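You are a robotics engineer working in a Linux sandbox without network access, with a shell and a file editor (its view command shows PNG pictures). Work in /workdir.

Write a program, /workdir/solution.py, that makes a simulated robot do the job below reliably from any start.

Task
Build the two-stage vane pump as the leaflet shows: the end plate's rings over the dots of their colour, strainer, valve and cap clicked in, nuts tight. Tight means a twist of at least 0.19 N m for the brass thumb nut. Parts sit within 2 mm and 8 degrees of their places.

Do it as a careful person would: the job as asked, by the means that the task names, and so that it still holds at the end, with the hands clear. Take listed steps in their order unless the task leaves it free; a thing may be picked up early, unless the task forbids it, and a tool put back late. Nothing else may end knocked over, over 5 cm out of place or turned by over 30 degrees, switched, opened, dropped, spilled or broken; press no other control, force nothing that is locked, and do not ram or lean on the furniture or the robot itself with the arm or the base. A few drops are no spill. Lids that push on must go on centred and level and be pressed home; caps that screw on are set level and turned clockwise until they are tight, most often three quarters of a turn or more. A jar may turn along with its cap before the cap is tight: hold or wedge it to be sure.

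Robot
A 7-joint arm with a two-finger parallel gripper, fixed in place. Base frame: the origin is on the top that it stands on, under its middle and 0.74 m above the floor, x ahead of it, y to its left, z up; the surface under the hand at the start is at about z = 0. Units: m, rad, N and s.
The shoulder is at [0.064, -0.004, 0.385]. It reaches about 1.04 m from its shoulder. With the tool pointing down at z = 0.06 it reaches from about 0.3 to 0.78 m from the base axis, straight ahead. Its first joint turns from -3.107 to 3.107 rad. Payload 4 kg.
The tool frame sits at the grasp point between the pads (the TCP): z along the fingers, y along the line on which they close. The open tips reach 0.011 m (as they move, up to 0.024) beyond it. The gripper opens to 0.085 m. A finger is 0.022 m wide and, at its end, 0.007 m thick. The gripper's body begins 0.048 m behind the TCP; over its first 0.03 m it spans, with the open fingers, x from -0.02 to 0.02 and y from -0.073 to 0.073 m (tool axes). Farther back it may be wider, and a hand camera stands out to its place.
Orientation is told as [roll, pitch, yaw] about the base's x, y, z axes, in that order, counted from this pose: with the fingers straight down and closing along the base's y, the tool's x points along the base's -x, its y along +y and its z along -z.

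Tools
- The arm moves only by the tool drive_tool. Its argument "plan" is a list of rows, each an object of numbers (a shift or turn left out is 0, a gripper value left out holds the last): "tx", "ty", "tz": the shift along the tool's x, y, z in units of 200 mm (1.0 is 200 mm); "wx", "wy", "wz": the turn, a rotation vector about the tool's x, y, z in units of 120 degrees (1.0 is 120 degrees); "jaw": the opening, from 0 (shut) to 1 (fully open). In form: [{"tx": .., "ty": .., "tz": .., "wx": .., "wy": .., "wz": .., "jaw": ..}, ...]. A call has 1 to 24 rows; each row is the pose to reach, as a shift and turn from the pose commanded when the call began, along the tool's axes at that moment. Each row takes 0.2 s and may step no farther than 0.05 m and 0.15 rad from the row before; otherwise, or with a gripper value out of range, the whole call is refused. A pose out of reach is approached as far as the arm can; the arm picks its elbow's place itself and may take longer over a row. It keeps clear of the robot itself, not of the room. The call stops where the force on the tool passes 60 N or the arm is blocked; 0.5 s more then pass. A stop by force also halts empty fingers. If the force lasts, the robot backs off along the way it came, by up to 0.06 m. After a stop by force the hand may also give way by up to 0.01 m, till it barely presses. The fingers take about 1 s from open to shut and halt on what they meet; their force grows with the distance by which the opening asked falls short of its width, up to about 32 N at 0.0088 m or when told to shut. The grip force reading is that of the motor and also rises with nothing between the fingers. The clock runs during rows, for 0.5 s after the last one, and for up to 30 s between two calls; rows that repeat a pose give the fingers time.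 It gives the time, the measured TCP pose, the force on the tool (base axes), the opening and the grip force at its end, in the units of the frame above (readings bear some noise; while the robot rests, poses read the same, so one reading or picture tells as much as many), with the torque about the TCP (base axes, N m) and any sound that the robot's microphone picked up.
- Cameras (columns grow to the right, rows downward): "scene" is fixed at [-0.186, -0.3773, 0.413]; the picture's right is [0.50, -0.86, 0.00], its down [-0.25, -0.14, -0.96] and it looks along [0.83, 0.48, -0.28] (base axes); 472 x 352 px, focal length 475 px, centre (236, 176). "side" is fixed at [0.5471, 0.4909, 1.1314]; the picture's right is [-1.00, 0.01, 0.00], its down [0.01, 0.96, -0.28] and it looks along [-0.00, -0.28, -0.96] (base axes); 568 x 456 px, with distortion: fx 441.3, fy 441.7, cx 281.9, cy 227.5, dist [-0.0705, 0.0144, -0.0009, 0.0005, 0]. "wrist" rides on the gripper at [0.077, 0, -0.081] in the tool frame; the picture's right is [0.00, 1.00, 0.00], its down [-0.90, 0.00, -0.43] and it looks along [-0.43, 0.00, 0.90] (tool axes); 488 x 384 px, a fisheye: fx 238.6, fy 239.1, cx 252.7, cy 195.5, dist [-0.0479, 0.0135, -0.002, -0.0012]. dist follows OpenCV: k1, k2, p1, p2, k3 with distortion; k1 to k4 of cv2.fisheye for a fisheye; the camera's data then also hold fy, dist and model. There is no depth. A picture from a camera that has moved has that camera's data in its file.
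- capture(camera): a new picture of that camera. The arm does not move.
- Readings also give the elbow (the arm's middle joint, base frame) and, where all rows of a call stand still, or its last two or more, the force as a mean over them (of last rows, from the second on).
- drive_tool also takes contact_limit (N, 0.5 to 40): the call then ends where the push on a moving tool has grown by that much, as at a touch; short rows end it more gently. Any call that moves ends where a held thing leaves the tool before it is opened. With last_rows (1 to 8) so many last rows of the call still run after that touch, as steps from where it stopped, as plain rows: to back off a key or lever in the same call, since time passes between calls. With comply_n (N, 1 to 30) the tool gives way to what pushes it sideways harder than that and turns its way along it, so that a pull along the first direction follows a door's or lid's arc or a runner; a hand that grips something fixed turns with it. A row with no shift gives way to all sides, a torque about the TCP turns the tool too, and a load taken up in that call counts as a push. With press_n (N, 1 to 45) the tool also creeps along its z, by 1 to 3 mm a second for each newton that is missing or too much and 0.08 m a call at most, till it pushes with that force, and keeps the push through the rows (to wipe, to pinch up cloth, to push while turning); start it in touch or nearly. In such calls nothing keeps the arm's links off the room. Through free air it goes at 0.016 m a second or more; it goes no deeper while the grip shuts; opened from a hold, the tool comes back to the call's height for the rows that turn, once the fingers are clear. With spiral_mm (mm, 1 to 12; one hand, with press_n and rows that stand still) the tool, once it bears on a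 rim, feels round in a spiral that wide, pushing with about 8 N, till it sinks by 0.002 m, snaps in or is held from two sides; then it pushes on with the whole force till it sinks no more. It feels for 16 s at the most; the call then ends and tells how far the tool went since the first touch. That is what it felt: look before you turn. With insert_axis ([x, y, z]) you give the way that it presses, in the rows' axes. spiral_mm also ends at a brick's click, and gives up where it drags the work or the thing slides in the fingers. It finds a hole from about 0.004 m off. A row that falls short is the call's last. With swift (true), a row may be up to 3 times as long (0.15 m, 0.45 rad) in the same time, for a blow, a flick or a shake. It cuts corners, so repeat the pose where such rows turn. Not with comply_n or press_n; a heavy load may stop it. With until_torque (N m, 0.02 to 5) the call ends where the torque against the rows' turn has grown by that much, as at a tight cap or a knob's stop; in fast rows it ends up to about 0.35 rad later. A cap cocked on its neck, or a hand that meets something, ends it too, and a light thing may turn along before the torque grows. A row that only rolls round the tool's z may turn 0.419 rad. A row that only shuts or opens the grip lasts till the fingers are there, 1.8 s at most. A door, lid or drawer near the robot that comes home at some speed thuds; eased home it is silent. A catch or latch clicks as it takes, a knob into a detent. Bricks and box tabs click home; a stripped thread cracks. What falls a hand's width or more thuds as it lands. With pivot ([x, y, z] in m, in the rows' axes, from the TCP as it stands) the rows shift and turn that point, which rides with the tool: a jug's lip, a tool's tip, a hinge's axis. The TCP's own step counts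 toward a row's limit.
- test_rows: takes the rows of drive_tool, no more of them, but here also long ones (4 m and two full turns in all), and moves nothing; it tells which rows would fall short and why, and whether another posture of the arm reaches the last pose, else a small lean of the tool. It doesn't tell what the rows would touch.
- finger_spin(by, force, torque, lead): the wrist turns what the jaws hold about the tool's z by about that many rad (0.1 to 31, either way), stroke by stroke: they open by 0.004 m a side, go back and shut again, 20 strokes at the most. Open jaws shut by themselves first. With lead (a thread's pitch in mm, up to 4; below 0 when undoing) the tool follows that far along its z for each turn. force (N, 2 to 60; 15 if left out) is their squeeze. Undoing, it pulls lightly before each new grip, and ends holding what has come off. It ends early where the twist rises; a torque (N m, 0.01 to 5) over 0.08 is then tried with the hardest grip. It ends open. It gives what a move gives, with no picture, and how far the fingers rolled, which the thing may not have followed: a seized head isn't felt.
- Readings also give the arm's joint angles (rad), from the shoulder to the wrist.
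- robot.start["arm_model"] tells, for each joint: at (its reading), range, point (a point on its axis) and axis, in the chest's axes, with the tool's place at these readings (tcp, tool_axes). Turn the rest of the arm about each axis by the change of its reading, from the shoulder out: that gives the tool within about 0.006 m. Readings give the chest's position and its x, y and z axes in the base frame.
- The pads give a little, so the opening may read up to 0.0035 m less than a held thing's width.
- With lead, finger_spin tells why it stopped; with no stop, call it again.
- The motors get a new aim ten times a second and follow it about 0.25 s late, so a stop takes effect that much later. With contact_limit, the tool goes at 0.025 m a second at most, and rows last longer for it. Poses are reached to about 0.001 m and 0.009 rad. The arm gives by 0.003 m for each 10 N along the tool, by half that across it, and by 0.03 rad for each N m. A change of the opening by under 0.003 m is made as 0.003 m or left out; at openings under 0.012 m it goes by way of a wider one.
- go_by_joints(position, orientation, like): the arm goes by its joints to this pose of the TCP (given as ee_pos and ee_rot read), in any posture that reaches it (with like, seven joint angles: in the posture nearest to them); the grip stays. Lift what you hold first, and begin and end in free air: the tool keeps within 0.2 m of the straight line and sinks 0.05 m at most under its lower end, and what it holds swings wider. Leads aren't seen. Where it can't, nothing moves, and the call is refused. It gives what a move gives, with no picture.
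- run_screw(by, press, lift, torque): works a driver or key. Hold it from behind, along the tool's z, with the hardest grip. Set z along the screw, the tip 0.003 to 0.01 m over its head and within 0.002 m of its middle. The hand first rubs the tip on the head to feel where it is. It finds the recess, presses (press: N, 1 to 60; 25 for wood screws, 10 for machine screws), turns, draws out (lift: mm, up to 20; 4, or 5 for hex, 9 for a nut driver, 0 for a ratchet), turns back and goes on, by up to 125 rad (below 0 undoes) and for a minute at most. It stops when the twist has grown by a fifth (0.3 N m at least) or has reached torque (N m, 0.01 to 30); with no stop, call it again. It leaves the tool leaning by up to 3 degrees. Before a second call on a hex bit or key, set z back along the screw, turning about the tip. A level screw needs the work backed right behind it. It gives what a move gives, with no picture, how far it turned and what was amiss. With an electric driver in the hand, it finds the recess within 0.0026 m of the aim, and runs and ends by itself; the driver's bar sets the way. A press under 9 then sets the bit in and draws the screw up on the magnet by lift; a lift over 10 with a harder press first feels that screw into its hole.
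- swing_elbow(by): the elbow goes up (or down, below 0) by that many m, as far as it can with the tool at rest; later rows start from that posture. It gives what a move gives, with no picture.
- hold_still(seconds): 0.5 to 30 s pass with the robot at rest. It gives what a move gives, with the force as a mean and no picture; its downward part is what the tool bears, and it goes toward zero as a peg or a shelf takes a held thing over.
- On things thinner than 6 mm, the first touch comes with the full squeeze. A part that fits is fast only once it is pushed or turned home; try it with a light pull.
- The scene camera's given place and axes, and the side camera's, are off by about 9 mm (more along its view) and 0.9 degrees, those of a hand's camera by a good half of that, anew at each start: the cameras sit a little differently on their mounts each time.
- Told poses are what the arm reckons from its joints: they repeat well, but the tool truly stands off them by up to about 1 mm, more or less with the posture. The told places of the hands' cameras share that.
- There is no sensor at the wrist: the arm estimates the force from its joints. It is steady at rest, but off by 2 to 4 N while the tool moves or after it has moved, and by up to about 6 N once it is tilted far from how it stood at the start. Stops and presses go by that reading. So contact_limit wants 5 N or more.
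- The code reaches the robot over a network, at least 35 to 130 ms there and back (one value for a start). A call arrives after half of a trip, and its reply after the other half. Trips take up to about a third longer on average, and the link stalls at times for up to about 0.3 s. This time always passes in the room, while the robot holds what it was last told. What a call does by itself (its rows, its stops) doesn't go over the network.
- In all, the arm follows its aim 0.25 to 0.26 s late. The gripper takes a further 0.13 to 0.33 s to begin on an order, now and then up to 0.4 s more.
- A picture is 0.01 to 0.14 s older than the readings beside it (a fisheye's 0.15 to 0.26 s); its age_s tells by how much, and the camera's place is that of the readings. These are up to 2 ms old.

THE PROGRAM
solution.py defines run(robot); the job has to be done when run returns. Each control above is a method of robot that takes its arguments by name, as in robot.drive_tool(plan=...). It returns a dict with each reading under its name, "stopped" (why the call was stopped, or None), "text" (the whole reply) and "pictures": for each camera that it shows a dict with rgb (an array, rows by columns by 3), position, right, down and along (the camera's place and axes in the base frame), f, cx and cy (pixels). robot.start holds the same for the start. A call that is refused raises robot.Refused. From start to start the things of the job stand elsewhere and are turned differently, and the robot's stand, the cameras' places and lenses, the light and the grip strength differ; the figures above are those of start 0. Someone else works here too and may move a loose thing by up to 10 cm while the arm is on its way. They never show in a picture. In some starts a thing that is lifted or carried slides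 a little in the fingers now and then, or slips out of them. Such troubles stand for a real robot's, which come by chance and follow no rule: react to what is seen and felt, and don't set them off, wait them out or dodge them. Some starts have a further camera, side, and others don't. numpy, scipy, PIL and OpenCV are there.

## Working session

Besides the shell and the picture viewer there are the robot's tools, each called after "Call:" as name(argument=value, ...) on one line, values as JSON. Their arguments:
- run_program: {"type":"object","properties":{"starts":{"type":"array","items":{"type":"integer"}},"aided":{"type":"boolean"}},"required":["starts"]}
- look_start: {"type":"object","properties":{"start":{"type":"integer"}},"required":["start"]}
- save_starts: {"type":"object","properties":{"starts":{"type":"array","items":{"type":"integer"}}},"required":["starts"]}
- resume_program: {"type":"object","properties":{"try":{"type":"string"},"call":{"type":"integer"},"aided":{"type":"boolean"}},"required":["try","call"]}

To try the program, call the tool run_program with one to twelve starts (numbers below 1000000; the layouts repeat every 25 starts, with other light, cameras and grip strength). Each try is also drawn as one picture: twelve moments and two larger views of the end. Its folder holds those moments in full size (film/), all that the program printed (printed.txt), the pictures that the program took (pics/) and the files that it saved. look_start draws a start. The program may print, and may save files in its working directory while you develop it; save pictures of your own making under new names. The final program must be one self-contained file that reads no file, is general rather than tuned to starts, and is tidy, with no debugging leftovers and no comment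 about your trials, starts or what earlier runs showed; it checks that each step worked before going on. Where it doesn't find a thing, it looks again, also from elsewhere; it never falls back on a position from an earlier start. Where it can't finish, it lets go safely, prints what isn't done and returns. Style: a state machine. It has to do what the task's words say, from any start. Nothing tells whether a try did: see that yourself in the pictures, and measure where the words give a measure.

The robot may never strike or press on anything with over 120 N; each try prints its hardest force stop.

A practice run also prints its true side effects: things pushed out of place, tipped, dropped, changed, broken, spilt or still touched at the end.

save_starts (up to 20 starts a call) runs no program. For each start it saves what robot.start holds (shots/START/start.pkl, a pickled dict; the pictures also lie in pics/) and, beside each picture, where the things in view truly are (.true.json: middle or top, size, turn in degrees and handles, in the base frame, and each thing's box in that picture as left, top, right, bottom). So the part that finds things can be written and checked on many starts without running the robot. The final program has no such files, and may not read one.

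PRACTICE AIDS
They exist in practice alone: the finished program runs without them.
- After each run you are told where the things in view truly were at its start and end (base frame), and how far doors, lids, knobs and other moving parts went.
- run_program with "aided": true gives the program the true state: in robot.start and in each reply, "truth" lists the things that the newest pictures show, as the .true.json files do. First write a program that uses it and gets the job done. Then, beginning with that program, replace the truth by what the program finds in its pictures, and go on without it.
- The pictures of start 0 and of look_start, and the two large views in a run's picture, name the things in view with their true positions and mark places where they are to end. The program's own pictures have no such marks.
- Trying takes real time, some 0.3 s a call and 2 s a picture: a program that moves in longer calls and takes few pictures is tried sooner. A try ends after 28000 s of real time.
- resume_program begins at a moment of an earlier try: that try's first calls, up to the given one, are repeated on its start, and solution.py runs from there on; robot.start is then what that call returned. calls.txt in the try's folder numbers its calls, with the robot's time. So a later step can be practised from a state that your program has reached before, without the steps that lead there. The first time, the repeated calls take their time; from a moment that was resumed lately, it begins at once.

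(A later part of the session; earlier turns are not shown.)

Call:
run_program(starts=[113,114,115,116,117,118,119,120,121,122])

```text
start 113: the program ran to its end; ended at 1496 s after 616 calls; force stops 0; side effects: none; picture: runs/053_start113/film.png
truly, at the start (base frame, m): tall stator middle [0.563, 0.04, 0.015], turned 119.0 degrees; tall rotor middle [0.307, 0.196, 0.015], turned 59.0 degrees; tall vane middle [0.514, 0.316, 0.023], turned -140.0 degrees; tall vane middle [0.491, 0.297, 0.023], turned -140.0 degrees; middle plate middle [0.367, -0.064, 0.016], turned -137.0 degrees; short stator middle [0.755, 0.273, 0.009], turned -45.0 degrees; short rotor middle [0.33, 0.115, 0.009], turned 161.0 degrees; short vane middle [0.559, 0.256, 0.009], turned -63.0 degrees; end plate middle [0.429, -0.129, 0.017], turned -137.0 degrees; steel spacer middle [0.321, -0.174, 0.008], turned 111.0 degrees; steel spacer middle [0.26, 0.066, 0.008], turned -135.0 degrees; inlet strainer middle [0.347, 0.01, 0.009], turned -51.0 degrees; exhaust valve middle [0.149, -0.075, 0.009], turned 93.0 degrees; shaft cap middle [0.441, -0.005, 0.013], turned -132.0 degrees; brass thumb nut middle [0.487, -0.015, 0.007], turned 39.0 degrees; brass thumb nut middle [0.226, -0.178, 0.007], turned -63.0 degrees
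truly, at the end (base frame, m): tall stator middle [0.453, 0.099, 0.053], turned -135.0 degrees; tall rotor middle [0.451, 0.101, 0.053], turned 45.0 degrees; tall vane middle [0.441, 0.09, 0.053], turned -135.0 degrees; tall vane middle [0.462, 0.111, 0.053], turned -135.0 degrees; middle plate middle [0.452, 0.099, 0.072], turned -135.0 degrees; short stator middle [0.452, 0.099, 0.085], turned 45.0 degrees; short rotor middle [0.451, 0.101, 0.085], turned -131.0 degrees; short vane middle [0.441, 0.088, 0.085], turned -133.0 degrees; end plate middle [0.453, 0.099, 0.099], turned -135.0 degrees; steel spacer middle [0.42, 0.066, 0.112], turned -174.0 degrees; steel spacer middle [0.485, 0.131, 0.112], turned -121.0 degrees; inlet strainer middle [0.471, 0.117, 0.107], turned -136.0 degrees; exhaust valve middle [0.434, 0.081, 0.107], turned -107.0 degrees; shaft cap middle [0.453, 0.099, 0.108], turned -18.0 degrees; brass thumb nut middle [0.485, 0.132, 0.127], turned 33.0 degrees; brass thumb nut middle [0.42, 0.066, 0.127], turned -17.0 degrees

start 114: the program ran to its end; ended at 1359 s after 556 calls; force stops 0; side effects: none; picture: runs/053_start114/film.png
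truly, at the start (base frame, m): tall stator middle [0.696, 0.283, 0.015], turned -36.0 degrees; tall rotor middle [0.343, 0.262, 0.015], turned 124.0 degrees; tall vane middle [0.552, 0.353, 0.023], turned -117.0 degrees; tall vane middle [0.538, 0.326, 0.023], turned -117.0 degrees; middle plate middle [0.425, 0.023, 0.016], turned -156.0 degrees; short stator middle [0.507, 0.468, 0.009], turned 19.0 degrees; short rotor middle [0.801, 0.434, 0.009], turned 115.0 degrees; short vane middle [0.634, 0.224, 0.009], turned 145.0 degrees; short vane middle [0.631, 0.126, 0.009], turned 60.0 degrees; end plate middle [0.461, -0.059, 0.017], turned -156.0 degrees; steel spacer middle [0.339, 0.157, 0.008], turned 12.0 degrees; steel spacer middle [0.3, 0.311, 0.008], turned 75.0 degrees; inlet strainer middle [0.352, -0.11, 0.009], turned -93.0 degrees; exhaust valve middle [0.618, 0.06, 0.009], turned -93.0 degrees; shaft cap middle [0.435, 0.175, 0.013], turned 42.0 degrees; brass thumb nut middle [0.698, 0.163, 0.007], turned -152.0 degrees
truly, at the end (base frame, m): tall stator middle [0.523, 0.17, 0.053], turned 45.0 degrees; tall rotor middle [0.521, 0.172, 0.053], turned 45.0 degrees; tall vane middle [0.511, 0.161, 0.053], turned -136.0 degrees; tall vane middle [0.532, 0.182, 0.053], turned -135.0 degrees; middle plate middle [0.524, 0.17, 0.072], turned -135.0 degrees; short stator middle [0.523, 0.17, 0.085], turned 45.0 degrees; short rotor middle [0.521, 0.172, 0.085], turned -136.0 degrees; short vane middle [0.511, 0.162, 0.085], turned -139.0 degrees; short vane middle [0.533, 0.183, 0.085], turned 47.0 degrees; end plate middle [0.523, 0.17, 0.099], turned -135.0 degrees; steel spacer middle [0.556, 0.203, 0.112], turned 27.0 degrees; steel spacer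 middle [0.491, 0.138, 0.112], turned 60.0 degrees; inlet strainer middle [0.542, 0.189, 0.107], turned -135.0 degrees; exhaust valve middle [0.505, 0.152, 0.107], turned -119.0 degrees; shaft cap middle [0.523, 0.17, 0.108], turned -109.0 degrees; brass thumb nut middle [0.556, 0.202, 0.127], turned -162.0 degrees

start 115: the program ran to its end; ended at 1521 s after 619 calls; force stops 0; side effects: none; picture: runs/053_start115/film.png
truly, at the start (base frame, m): tall stator middle [0.521, 0.473, 0.015], turned 54.0 degrees; tall rotor middle [0.337, 0.264, 0.015], turned 156.0 degrees; tall vane middle [0.688, 0.392, 0.023], turned -109.0 degrees; tall vane middle [0.678, 0.363, 0.023], turned -109.0 degrees; middle plate middle [0.377, 0.009, 0.016], turned -136.0 degrees; short stator middle [0.673, 0.542, 0.009], turned -153.0 degrees; short rotor middle [0.774, 0.492, 0.009], turned -139.0 degrees; short vane middle [0.52, 0.054, 0.009], turned -166.0 degrees; short vane middle [0.586, 0.295, 0.009], turned 41.0 degrees; end plate middle [0.439, -0.056, 0.017], turned -136.0 degrees; steel spacer middle [0.222, 0.157, 0.008], turned 53.0 degrees; steel spacer middle [0.211, 0.114, 0.008], turned 133.0 degrees; inlet strainer middle [0.425, 0.336, 0.009], turned 104.0 degrees; exhaust valve middle [0.65, 0.237, 0.009], turned -88.0 degrees; shaft cap middle [0.561, 0.121, 0.009], turned 83.0 degrees; brass thumb nut middle [0.339, -0.136, 0.007], turned -34.0 degrees
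truly, at the end (base frame, m): tall stator middle [0.488, 0.205, 0.053], turned 45.0 degrees; tall rotor middle [0.486, 0.206, 0.053], turned -135.0 degrees; tall vane middle [0.475, 0.195, 0.053], turned 45.0 degrees; tall vane middle [0.496, 0.216, 0.053], turned -133.0 degrees; middle plate middle [0.488, 0.205, 0.072], turned -135.0 degrees; short stator middle [0.488, 0.205, 0.085], turned -135.0 degrees; short rotor middle [0.486, 0.207, 0.085], turned -135.0 degrees; short vane middle [0.476, 0.196, 0.085], turned -134.0 degrees; short vane middle [0.498, 0.217, 0.085], turned 45.0 degrees; end plate middle [0.488, 0.205, 0.099], turned -135.0 degrees; steel spacer middle [0.456, 0.172, 0.112], turned -109.0 degrees; steel spacer middle [0.521, 0.237, 0.112], turned 147.0 degrees; inlet strainer middle [0.507, 0.223, 0.107], turned 35.0 degrees; exhaust valve middle [0.47, 0.186, 0.107], turned -121.0 degrees; shaft cap middle [0.488, 0.205, 0.108], turned 113.0 degrees; brass thumb nut middle [0.455, 0.172, 0.127], turned 7.0 degrees
grasp: the fingers haven't got the spacer

start 116: the program ran to its end; ended at 1547 s after 632 calls; force stops 0; side effects: none; picture: runs/053_start116/film.png
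truly, at the start (base frame, m): tall stator middle [0.661, 0.154, 0.015], turned 41.0 degrees; tall rotor middle [0.413, 0.246, 0.015], turned -91.0 degrees; tall vane middle [0.667, 0.411, 0.023], turned -140.0 degrees; tall vane middle [0.644, 0.392, 0.023], turned -140.0 degrees; middle plate middle [0.399, 0.021, 0.016], turned -129.0 degrees; short stator middle [0.902, 0.177, 0.009], turned -45.0 degrees; short rotor middle [0.729, 0.379, 0.009], turned 113.0 degrees; short vane middle [0.67, 0.342, 0.009], turned -116.0 degrees; end plate middle [0.469, -0.036, 0.017], turned -129.0 degrees; steel spacer middle [0.305, -0.063, 0.008], turned -120.0 degrees; steel spacer middle [0.463, 0.1, 0.008], turned 75.0 degrees; inlet strainer middle [0.483, 0.227, 0.009], turned 105.0 degrees; exhaust valve middle [0.595, 0.009, 0.009], turned -10.0 degrees; shaft cap middle [0.545, 0.271, 0.011], turned -131.0 degrees; brass thumb nut middle [0.274, 0.199, 0.007], turned -120.0 degrees; brass thumb nut middle [0.391, -0.162, 0.007], turned 123.0 degrees
truly, at the end (base frame, m): tall stator middle [0.523, 0.169, 0.053], turned 45.0 degrees; tall rotor middle [0.522, 0.171, 0.053], turned -135.0 degrees; tall vane middle [0.512, 0.161, 0.053], turned 45.0 degrees; tall vane middle [0.532, 0.182, 0.053], turned -136.0 degrees; middle plate middle [0.523, 0.169, 0.072], turned -135.0 degrees; short stator middle [0.523, 0.169, 0.085], turned 45.0 degrees; short rotor middle [0.521, 0.172, 0.085], turned 43.0 degrees; short vane middle [0.51, 0.161, 0.085], turned -140.0 degrees; end plate middle [0.523, 0.17, 0.099], turned -135.0 degrees; steel spacer middle [0.491, 0.137, 0.112], turned -59.0 degrees; steel spacer middle [0.556, 0.202, 0.112], turned -149.0 degrees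; inlet strainer middle [0.541, 0.188, 0.107], turned -104.0 degrees; exhaust valve middle [0.505, 0.151, 0.107], turned 54.0 degrees; shaft cap middle [0.523, 0.17, 0.108], turned -31.0 degrees; brass thumb nut middle [0.556, 0.202, 0.127], turned -157.0 degrees; brass thumb nut middle [0.491, 0.137, 0.127], turned 162.0 degrees
approach: the tall rotor isn't where it was

start 117: the program ran to its end; ended at 1527 s after 626 calls; force stops 0; side effects: none; picture: runs/053_start117/film.png
truly, at the start (base frame, m): tall stator middle [0.46, 0.396, 0.015], turned -170.0 degrees; tall rotor middle [0.456, 0.192, 0.015], turned 51.0 degrees; tall vane middle [0.641, 0.356, 0.023], turned -130.0 degrees; tall vane middle [0.622, 0.333, 0.023], turned -130.0 degrees; middle plate middle [0.397, 0.001, 0.016], turned -103.0 degrees; short stator middle [0.759, 0.351, 0.009], turned -65.0 degrees; short rotor middle [0.605, 0.484, 0.009], turned 26.0 degrees; end plate middle [0.485, -0.019, 0.017], turned -103.0 degrees; steel spacer middle [0.57, 0.082, 0.008], turned 16.0 degrees; steel spacer middle [0.183, 0.128, 0.008], turned 139.0 degrees; inlet strainer middle [0.663, 0.114, 0.009], turned 78.0 degrees; exhaust valve middle [0.375, 0.221, 0.009], turned 10.0 degrees; shaft cap middle [0.619, 0.057, 0.009], turned 140.0 degrees; brass thumb nut middle [0.473, -0.178, 0.007], turned -23.0 degrees; brass thumb nut middle [0.356, -0.117, 0.007], turned -86.0 degrees; pump leaflet middle [0.767, 0.001, 0.133], turned -136.0 degrees
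truly, at the end (base frame, m): tall stator middle [0.524, 0.17, 0.053], turned -135.0 degrees; tall rotor middle [0.522, 0.171, 0.053], turned 46.0 degrees; tall vane middle [0.512, 0.161, 0.053], turned -138.0 degrees; tall vane middle [0.532, 0.182, 0.053], turned -134.0 degrees; middle plate middle [0.524, 0.17, 0.072], turned -135.0 degrees; short stator middle [0.523, 0.169, 0.085], turned -135.0 degrees; short rotor middle [0.522, 0.171, 0.085], turned 46.0 degrees; end plate middle [0.524, 0.17, 0.099], turned -135.0 degrees; steel spacer middle [0.556, 0.202, 0.112], turned 45.0 degrees; steel spacer middle [0.491, 0.137, 0.112], turned 139.0 degrees; inlet strainer middle [0.542, 0.188, 0.107], turned -98.0 degrees; exhaust valve middle [0.505, 0.151, 0.107], turned -96.0 degrees; shaft cap middle [0.524, 0.17, 0.108], turned -171.0 degrees; brass thumb nut middle [0.491, 0.137, 0.127], turned 18.0 degrees; brass thumb nut middle [0.556, 0.202, 0.127], turned -64.0 degrees; valve holder middle [0.347, 0.092, 0.006], turned -135.0 degrees

start 118: the program ran to its end; ended at 1690 s after 701 calls; force stops 0; side effects: none; picture: runs/053_start118/film.png
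truly, at the start (base frame, m): tall stator middle [0.588, 0.464, 0.015], turned -46.0 degrees; tall rotor middle [0.893, 0.154, 0.015], turned 22.0 degrees; tall vane middle [0.472, 0.363, 0.023], turned -130.0 degrees; tall vane middle [0.452, 0.34, 0.023], turned -130.0 degrees; middle plate middle [0.35, -0.012, 0.016], turned -127.0 degrees; short stator middle [0.738, 0.277, 0.009], turned -123.0 degrees; short rotor middle [0.711, 0.445, 0.009], turned 158.0 degrees; short vane middle [0.373, 0.158, 0.009], turned 166.0 degrees; end plate middle [0.423, -0.066, 0.017], turned -127.0 degrees; steel spacer middle [0.243, 0.085, 0.008], turned -167.0 degrees; steel spacer middle [0.249, -0.084, 0.008], turned 82.0 degrees; inlet strainer middle [0.559, 0.034, 0.009], turned -135.0 degrees; exhaust valve middle [0.393, -0.185, 0.009], turned 79.0 degrees; shaft cap middle [0.381, 0.225, 0.009], turned -113.0 degrees; brass thumb nut middle [0.461, -0.141, 0.007], turned -7.0 degrees; brass thumb nut middle [0.501, 0.066, 0.007], turned -94.0 degrees
truly, at the end (base frame, m): tall stator middle [0.488, 0.135, 0.053], turned 45.0 degrees; tall rotor middle [0.487, 0.136, 0.053], turned 45.0 degrees; middle plate middle [0.488, 0.134, 0.072], turned -135.0 degrees; short stator middle [0.488, 0.134, 0.085], turned -135.0 degrees; short rotor middle [0.487, 0.136, 0.085], turned -135.0 degrees; end plate middle [0.488, 0.134, 0.099], turned -135.0 degrees; steel spacer middle [0.521, 0.166, 0.112], turned -152.0 degrees; steel spacer middle [0.455, 0.102, 0.112], turned 156.0 degrees; inlet strainer middle [0.507, 0.153, 0.107], turned -120.0 degrees; exhaust valve middle [0.47, 0.116, 0.107], turned -102.0 degrees; shaft cap middle [0.488, 0.134, 0.108], turned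 -98.0 degrees; brass thumb nut middle [0.455, 0.102, 0.127], turned 16.0 degrees; brass thumb nut middle [0.52, 0.167, 0.127], turned -60.0 degrees; valve holder middle [0.311, 0.057, 0.006], turned -135.0 degrees; plate rest middle [0.387, -0.039, 0.006], turned -127.0 degrees; vane holder middle [0.443, 0.328, 0.007], turned -130.0 degrees
approach: the tall rotor isn't where it was
approach: there is no free way

start 119: the program ran to its end; ended at 1364 s after 557 calls; force stops 0; side effects: none; picture: runs/053_start119/film.png
truly, at the start (base frame, m): tall stator middle [0.56, 0.058, 0.015], turned 77.0 degrees; tall rotor middle [0.559, 0.372, 0.015], turned 84.0 degrees; tall vane middle [0.482, 0.303, 0.023], turned -141.0 degrees; tall vane middle [0.458, 0.284, 0.023], turned -141.0 degrees; middle plate middle [0.297, -0.085, 0.016], turned -135.0 degrees; short stator middle [0.715, 0.18, 0.009], turned 136.0 degrees; short rotor middle [0.385, 0.153, 0.009], turned -49.0 degrees; short vane middle [0.483, -0.052, 0.009], turned -51.0 degrees; short vane middle [0.435, 0.356, 0.009], turned -140.0 degrees; end plate middle [0.361, -0.149, 0.017], turned -135.0 degrees; steel spacer middle [0.4, -0.215, 0.008], turned -180.0 degrees; steel spacer middle [0.237, -0.295, 0.008], turned 17.0 degrees; inlet strainer middle [0.456, -0.017, 0.009], turned 174.0 degrees; exhaust valve middle [0.417, -0.063, 0.009], turned -121.0 degrees; shaft cap middle [0.502, -0.09, 0.009], turned 2.0 degrees; brass thumb nut middle [0.293, -0.22, 0.007], turned 144.0 degrees
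truly, at the end (base frame, m): tall stator middle [0.417, 0.064, 0.053], turned 45.0 degrees; tall rotor middle [0.415, 0.065, 0.053], turned 45.0 degrees; tall vane middle [0.405, 0.055, 0.053], turned -135.0 degrees; tall vane middle [0.426, 0.076, 0.053], turned -135.0 degrees; middle plate middle [0.417, 0.064, 0.072], turned 45.0 degrees; short stator middle [0.417, 0.063, 0.085], turned -135.0 degrees; short rotor middle [0.416, 0.065, 0.085], turned -135.0 degrees; short vane middle [0.426, 0.075, 0.085], turned 45.0 degrees; short vane middle [0.406, 0.055, 0.085], turned -136.0 degrees; end plate middle [0.417, 0.064, 0.099], turned -135.0 degrees; steel spacer middle [0.449, 0.096, 0.112], turned -76.0 degrees; steel spacer middle [0.384, 0.031, 0.112], turned 123.0 degrees; inlet strainer middle [0.435, 0.082, 0.107], turned -103.0 degrees; exhaust valve middle [0.399, 0.046, 0.107], turned -96.0 degrees; shaft cap middle [0.417, 0.064, 0.108], turned 62.0 degrees; brass thumb nut middle [0.45, 0.096, 0.127], turned -163.0 degrees

start 120: the program ran to its end; ended at 1465 s after 586 calls; force stops 0; side effects: none; picture: runs/053_start120/film.png
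truly, at the start (base frame, m): tall stator middle [0.812, 0.322, 0.015], turned -106.0 degrees; tall rotor middle [0.663, 0.12, 0.015], turned 141.0 degrees; tall vane middle [0.595, 0.444, 0.023], turned -149.0 degrees; tall vane middle [0.569, 0.428, 0.023], turned -149.0 degrees; middle plate middle [0.369, 0.062, 0.016], turned -140.0 degrees; short stator middle [0.657, 0.312, 0.009], turned 126.0 degrees; short rotor middle [0.718, 0.455, 0.009], turned -176.0 degrees; short vane middle [0.575, 0.09, 0.009], turned 68.0 degrees; short vane middle [0.385, 0.234, 0.009], turned -155.0 degrees; end plate middle [0.427, -0.007, 0.017], turned -140.0 degrees; steel spacer middle [0.213, 0.153, 0.008], turned -35.0 degrees; steel spacer middle [0.212, 0.211, 0.008], turned -7.0 degrees; inlet strainer middle [0.422, 0.314, 0.009], turned -71.0 degrees; exhaust valve middle [0.303, -0.099, 0.009], turned 64.0 degrees; shaft cap middle [0.488, 0.304, 0.013], turned -136.0 degrees; brass thumb nut middle [0.496, -0.15, 0.007], turned 47.0 degrees
truly, at the end (base frame, m): tall stator middle [0.488, 0.205, 0.053], turned -135.0 degrees; tall rotor middle [0.487, 0.207, 0.053], turned -135.0 degrees; tall vane middle [0.476, 0.196, 0.053], turned -135.0 degrees; tall vane middle [0.498, 0.217, 0.053], turned -135.0 degrees; middle plate middle [0.488, 0.205, 0.072], turned -135.0 degrees; short stator middle [0.488, 0.205, 0.085], turned -135.0 degrees; short rotor middle [0.487, 0.207, 0.085], turned -135.0 degrees; short vane middle [0.476, 0.196, 0.085], turned 47.0 degrees; short vane middle [0.497, 0.217, 0.085], turned -135.0 degrees; end plate middle [0.488, 0.205, 0.099], turned -135.0 degrees; steel spacer middle [0.456, 0.172, 0.112], turned -35.0 degrees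; steel spacer middle [0.52, 0.237, 0.112], turned -22.0 degrees; inlet strainer middle [0.507, 0.223, 0.107], turned -120.0 degrees; exhaust valve middle [0.47, 0.187, 0.107], turned -108.0 degrees; shaft cap middle [0.488, 0.205, 0.108], turned -177.0 degrees; brass thumb nut middle [0.52, 0.237, 0.127], turned 10.0 degrees

start 121: the program ran to its end; ended at 2369 s after 1033 calls; force stops 0; side effects: none; picture: runs/053_start121/film.png
truly, at the start (base frame, m): tall stator middle [0.688, 0.176, 0.015], turned -79.0 degrees; tall rotor middle [0.385, 0.207, 0.015], turned -99.0 degrees; tall vane middle [0.589, 0.395, 0.023], turned -162.0 degrees; tall vane middle [0.561, 0.385, 0.023], turned -162.0 degrees; middle plate middle [0.417, 0.044, 0.016], turned -138.0 degrees; short stator middle [0.877, 0.372, 0.009], turned -141.0 degrees; short rotor middle [0.796, 0.28, 0.009], turned 87.0 degrees; short vane middle [0.43, 0.315, 0.009], turned -169.0 degrees; end plate middle [0.478, -0.022, 0.017], turned -138.0 degrees; steel spacer middle [0.576, 0.057, 0.008], turned 53.0 degrees; steel spacer middle [0.593, 0.139, 0.008], turned 17.0 degrees; inlet strainer middle [0.285, 0.104, 0.009], turned -84.0 degrees; exhaust valve middle [0.392, -0.061, 0.009], turned 177.0 degrees; shaft cap middle [0.417, -0.11, 0.009], turned 106.0 degrees; brass thumb nut middle [0.314, -0.038, 0.007], turned 67.0 degrees; brass thumb nut middle [0.229, -0.011, 0.007], turned -162.0 degrees
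truly, at the end (base frame, m): tall stator middle [0.524, 0.17, 0.053], turned -135.0 degrees; tall rotor middle [0.522, 0.171, 0.053], turned -135.0 degrees; middle plate middle [0.524, 0.17, 0.072], turned -135.0 degrees; short stator middle [0.523, 0.17, 0.085], turned -135.0 degrees; short rotor middle [0.522, 0.171, 0.085], turned -135.0 degrees; end plate middle [0.524, 0.169, 0.099], turned -135.0 degrees; steel spacer middle [0.491, 0.137, 0.112], turned 98.0 degrees; steel spacer middle [0.556, 0.202, 0.112], turned 61.0 degrees; inlet strainer middle [0.542, 0.188, 0.107], turned -120.0 degrees; exhaust valve middle [0.505, 0.151, 0.107], turned -106.0 degrees; shaft cap middle [0.524, 0.169, 0.108], turned 169.0 degrees; brass thumb nut middle [0.556, 0.202, 0.127], turned 76.0 degrees; brass thumb nut middle [0.491, 0.137, 0.127], turned -154.0 degrees; valve holder middle [0.347, 0.092, 0.006], turned -135.0 degrees; plate rest middle [0.447, 0.011, 0.006], turned -138.0 degrees; vane holder middle [0.547, 0.381, 0.007], turned -162.0 degrees
bring: the arm was stopped on its way
bring: the arm was stopped on its way
grasp: the short vane didn't come up
bring: the arm was stopped on its way
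grasp: the short vane didn't come up
grasp: the short vane didn't come up

start 122: the program ran to its end; ended at 1498 s after 604 calls; force stops 0; side effects: none; picture: runs/053_start122/film.png
truly, at the start (base frame, m): tall stator middle [0.616, 0.174, 0.015], turned -74.0 degrees; tall rotor middle [0.334, 0.386, 0.015], turned 172.0 degrees; tall vane middle [0.511, 0.314, 0.023], turned -120.0 degrees; middle plate middle [0.32, -0.062, 0.016], turned -144.0 degrees; short stator middle [0.871, 0.178, 0.009], turned 158.0 degrees; short rotor middle [0.764, 0.272, 0.009], turned -7.0 degrees; end plate middle [0.373, -0.134, 0.017], turned -144.0 degrees; steel spacer middle [0.392, 0.006, 0.008], turned 70.0 degrees; steel spacer middle [0.264, -0.228, 0.008], turned -101.0 degrees; inlet strainer middle [0.513, -0.067, 0.009], turned -108.0 degrees; exhaust valve middle [0.545, 0.073, 0.009], turned 162.0 degrees; shaft cap middle [0.342, 0.212, 0.009], turned -55.0 degrees; brass thumb nut middle [0.22, 0.235, 0.007], turned -74.0 degrees; brass thumb nut middle [0.169, -0.134, 0.007], turned -72.0 degrees; vane holder middle [0.503, 0.301, 0.007], turned -120.0 degrees
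truly, at the end (base frame, m): tall stator middle [0.453, 0.098, 0.053], turned -135.0 degrees; tall rotor middle [0.451, 0.101, 0.053], turned -135.0 degrees; tall vane middle [0.461, 0.111, 0.053], turned -135.0 degrees; middle plate middle [0.453, 0.098, 0.072], turned -135.0 degrees; short stator middle [0.452, 0.099, 0.085], turned -135.0 degrees; short rotor middle [0.451, 0.101, 0.085], turned 45.0 degrees; end plate middle [0.452, 0.098, 0.099], turned -135.0 degrees; steel spacer middle [0.421, 0.066, 0.112], turned -11.0 degrees; inlet strainer middle [0.471, 0.117, 0.107], turned -120.0 degrees; exhaust valve middle [0.434, 0.08, 0.107], turned -124.0 degrees; shaft cap middle [0.452, 0.098, 0.108], turned -43.0 degrees; brass thumb nut middle [0.485, 0.131, 0.127], turned -134.0 degrees; brass thumb nut middle [0.42, 0.066, 0.127], turned 122.0 degrees; valve holder middle [0.276, 0.021, 0.006], turned -135.0 degrees; plate rest middle [0.347, -0.098, 0.006], turned -144.0 degrees; vane holder middle [0.503, 0.301, 0.007], turned -120.0 degrees
grasp: the hand met something
```

```bash
cd /workdir; grep -E "TROUBLE|plan |gripped|surveyed|touch|\] hand |set down" runs/053_start121/log.txt | awk '/TROUBLE/{f=1} f||1' | grep -n "" | sed -n '14,75p' | cut -c1-175; echo; grep -B7 -A6 TROUBLE runs/053_start122/log.txt | cut -c1-190
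```

```text
14:   [149 299s] hand tall vane sup 0.38 n 7  [-0.5  0.  -1.1] [-0.   0.2  0. ] 
15:   [166 328s] plan tall vane hold [ 4.    0.   41.41] up [-0.  0. -1.] True 0.023
16:   [173 344s] gripped 4.8/4.9 33.1 [ 3.97  0.   41.86] [ 0.7  1.  -2.8]
17:   [180 358s] hand tall vane sup 0.75 n 30  [-0.2 -0.2 -0.6] [ 0.   0.8 -0. ] 
18:   [196 387s] plan middle plate hold [-0.    0.   21.95] up [ 0. -0. -1.] True 0.072
19:   [203 399s] gripped 54.0/53.8 34.5 [ 0.34  0.   22.36] [-1.5  1.6 -1.2]
20:   [209 408s] hand middle plate sup 0.69 n 206  [-1.2 -0.  -0.2] [-0.   0.   0.1] 
21:   [216 420s] plan short rotor hold [-8.55  0.   25.53] up [ 0.29 -0.   -0.96] True 0.054
22:   [224 434s] gripped 36.0/35.6 35.6 [-8.68  0.   25.25] [-1.9  1.1 -2.4]
23:   [228 445s] TROUBLE the arm was stopped on its way heard: thud | stopped in row 18: the held thing left the tool; the commanded pose is now the measured one
24:   [271 507s] surveyed 13 missing [] []
25:   [271 507s] plan short rotor hold [ 9.01  0.01 24.91] up [-0. -0. -1.] True 0.044
26:   [279 552s] gripped 36.0/35.6 35.7 [ 9.12  0.   25.14] [-0.2 -2.1 -1.7]
27:   [286 566s] hand short rotor sup 0.59 n 197  [-0.5  0.1 -0.3] [ 0.   0.3 -0.4] 
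28:   [297 577s] plan short stator hold [-9.55  0.   23.54] up [ 0.62 -0.   -0.79] False 0.072
29:   [307 594s] gripped 54.0/53.8 35.2 [-9.58  0.   23.4 ] [ 0.1  1.2 -0.4]
30:   [313 602s] hand short stator sup 0.65 n 215  [-3.9  0.1  4. ] [ 0.  -1.   0.1] 
31:   [315 606s] set down 0.7087573533695694 [ 0.3 -0.8 -0.4]
32:   [317 608s] plan short stator hold [ 0.    0.   21.95] up [-0.  0. -1.] True 0.072
33:   [326 624s] gripped 54.0/53.8 35.2 [-0.84  0.   22.25] [-1.8 -0.3 -0.3]
34:   [333 636s] hand short stator sup 0.58 n 246  [-1.5  0.2 -0.1] [ 0.  -0.1 -0.2] 
35:   [344 649s] plan short vane hold [-2.    0.   33.91] up [-0.  0. -1.] True 0.023
36:   [352 663s] gripped 5.2/4.9 33.1 [-2.05  0.   34.55] [-1.3 -0.6 -1.4]
37:   [358 672s] hand short vane sup 0.34 n 6  [-0.3  0.  -0.6] [-0.   0.1  0. ] 
38:   [366 681s] plan short vane hold [ 2.    0.01 33.91] up [ 0. -0. -1.] True 0.023
39:   [374 694s] gripped 5.2/4.9 32.9 [ 1.78  0.   34.23] [-0.9  0.6  0.4]
40:   [378 701s] TROUBLE the arm was stopped on its way heard: thud | stopped in row 12: the held thing left the tool; the commanded pose is now the measured one
41:   [421 762s] surveyed 13 missing [] ['short vane 0.65 lying']
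42:   [421 762s] plan short vane hold [ 8.5 -0.  24. ] up [-1.  0. -0.] False 0.028
43:   [428 807s] touch -2.3610616908905437 [ 0.3 -0.9  1. ]
44:   [430 809s] gripped 10.4/10.0 36.0 [ 8.3  -0.   22.82] [ 0.  -0.4  0.4]
45:   [435 817s] hand short vane sup 0.68 n 24  [-0.3  0.  -0.1] [ 0.   0.8 -0. ] 
46:   [438 821s] set down 0.03358323642361398 [ 0.5 -0.3  1.2]
47:   [440 823s] plan short vane hold [-2.01  0.   36.  ] up [ 0.71 -0.   -0.71] False 0.028
48:   [447 865s] touch -1.6534210116362358 [ 1.7 -1.5 -1.2]
49:   [449 867s] gripped 10.0/10.0 35.9 [-2.24  0.   35.29] [ 1.7 -1.5 -2.2]
50:   [450 868s] TROUBLE the short vane didn't come up stopped in row 3: the held thing left the tool; the commanded pose is now the measured one
51:   [494 936s] surveyed 13 missing [] ['short vane 0.69 lying']
52:   [494 936s] plan short vane hold [-2.01  0.   36.  ] up [ 0.71 -0.   -0.71] False 0.028
53:   [501 982s] touch -1.6534210116362045 [ 0.2 -1.8  0.9]
54:   [503 984s] gripped 10.0/10.0 35.8 [-2.34  0.   35.67] [ 0.9 -2.  -0.8]
55:   [506 989s] TROUBLE the arm was stopped on its way stopped in row 3: the held thing left the tool; the commanded pose is now the measured one
56:   [549 1057s] surveyed 13 missing [] ['short vane 0.75 lying']
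57:   [549 1057s] plan short vane hold [ 8.5 -0.  24. ] up [-1.  0. -0.] False 0.028
58:   [555 1099s] touch -2.4667033928018127 [-0.2 -0.4  0. ]
59:   [557 1101s] gripped 10.4/10.0 35.4 [ 8.24 -0.   22.72] [-0.9 -1.1 -0.6]
60:   [562 1109s] hand short vane sup 0.90 n 24  [-0.3  0.   0.2] [ 0.   1.1 -0. ] 
61:   [565 1113s] set down -0.12790118743536164 [-0.1 -0.4 -1.1]
62:   [567 1115s] plan short vane hold [-2.01  0.   36.  ] up [ 0.71 -0.   -0.71] False 0.028
63:   [574 1157s] touch -1.5534210116362364 [ 0.6 -0.5  1.5]
64:   [576 1159s] gripped 10.4/10.0 35.5 [-2.55  0.   35.81] [ 1.3  0.2 -0.9]
65:   [578 1162s] TROUBLE the short vane didn't come up stopped in row 3: the held thing left the tool; the commanded pose is now the measured one
66:   [621 1229s] surveyed 13 missing [] ['short vane 0.54 lying', 'valve 0.39 lying', 'spacer 0.38 standing']
67:   [621 1229s] plan short vane hold [14.37  0.   25.39] up [-0.98 -0.   -0.17] False 0.023
68:   [628 1274s] gripped 4.8/4.9 32.6 [14.64  0.   25.63] [ 0.8 -1.9 -0.7]
69:   [630 1276s] TROUBLE the short vane didn't come up stopped in row 3: the held thing left the tool; the commanded pose is now the measured one
70:   [673 1340s] surveyed 13 missing [] ['short vane 0.60 lying']
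71:   [673 1340s] plan short vane hold [14.37 -0.   25.39] up [-0.98  0.   -0.17] False 0.023
72:   [683 1388s] gripped 4.8/4.9 33.0 [14.01 -0.   25.44] [-2.  -0.3  1. ]
73:   [693 1408s] hand short vane sup 0.84 n 34  [-0.1 -0.  -0.2] [-0.  -0.2 -0. ] 
74:   [695 1411s] set down 0.14643743128173528 [-1.7 -0.7  4.5]
75:   [697 1414s] plan short vane hold [-1.76 -0.   33.27] up [-0.5   0.   -0.87] False 0.023

choose [242 455s real 821 cpu 146] short vane
approach [242 455s real 836 cpu 153] short vane
   [242 455s] plan short vane hold [-2.  0. 26.] up [-0. -0. -1.] False 0.018
   [248 473s] shown 1.00 1
   [248 473s] hover short vane sup 0.84 n 78 merit 0.73 [-0.5 -0.5  0. ] [-0.  -0.  -7.3] 
grasp [248 473s real 842 cpu 154] short vane
   [250 477s] touch 3.225251280552493 [ 2.8 -1.7  0.1]
   [250 477s] TROUBLE the hand met something stopped in row 4: the force on the tool changed by as much as was asked; the commanded pose now lies on the row's line, as far along as the tool 
recover [250 477s real 845 cpu 154] short vane
survey [253 483s real 852 cpu 154] short vane
   [292 538s] surveyed 13 missing [] []
choose [292 538s real 922 cpu 186] short vane
approach [292 538s real 954 cpu 206] short vane
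   [292 538s] plan short vane hold [-0.49 -0.   29.62] up [ 0.29  0.   -0.96] False 0.018
```

```bash
cd /workdir; ls; wc -l src/*.py; ls resume.json 2>/dev/null
```

```text
an.py
bases.json
dev.py
e1.py
ed.py
exp.py
flip.pkl
flip2.pkl
kv.py
lg.sh
lib0.py
mk.py
off.json
old
p1.py
pics
pl.sh
runs
sheet.py
shots
slide.pkl
solution.py
src
start0
t1.py
t15.py
t2.py
t33.py
t34.py
t40.py
t41.py
t42.py
t43.py
t44.py
t45.py
t46.py
t47.py
t48.py
t49.py
t50.py
t51.py
t52.py
t53.py
t60.py
t61.py
t62.py
t63.py
t64.py
t70.py
t71.py
t72.py
t73.py
t74.py
t75.py
t76.py
t80.py
t81.py
t82.py
t83.py
t84.py
t85.py
tb.sh
tr.py
v
vanes.pkl
x_aid.py
x_col2.py
x_dev.py
x_drop.py
x_leg.py
x_roll.py
x_tab.py
    92 src/a_head.py
   176 src/b_shape.py
   176 src/c_models.py
   283 src/d_view.py
   472 src/e_find.py
   243 src/g_arm.py
   462 src/h_plan.py
   630 src/k_job.py
  2534 total
```

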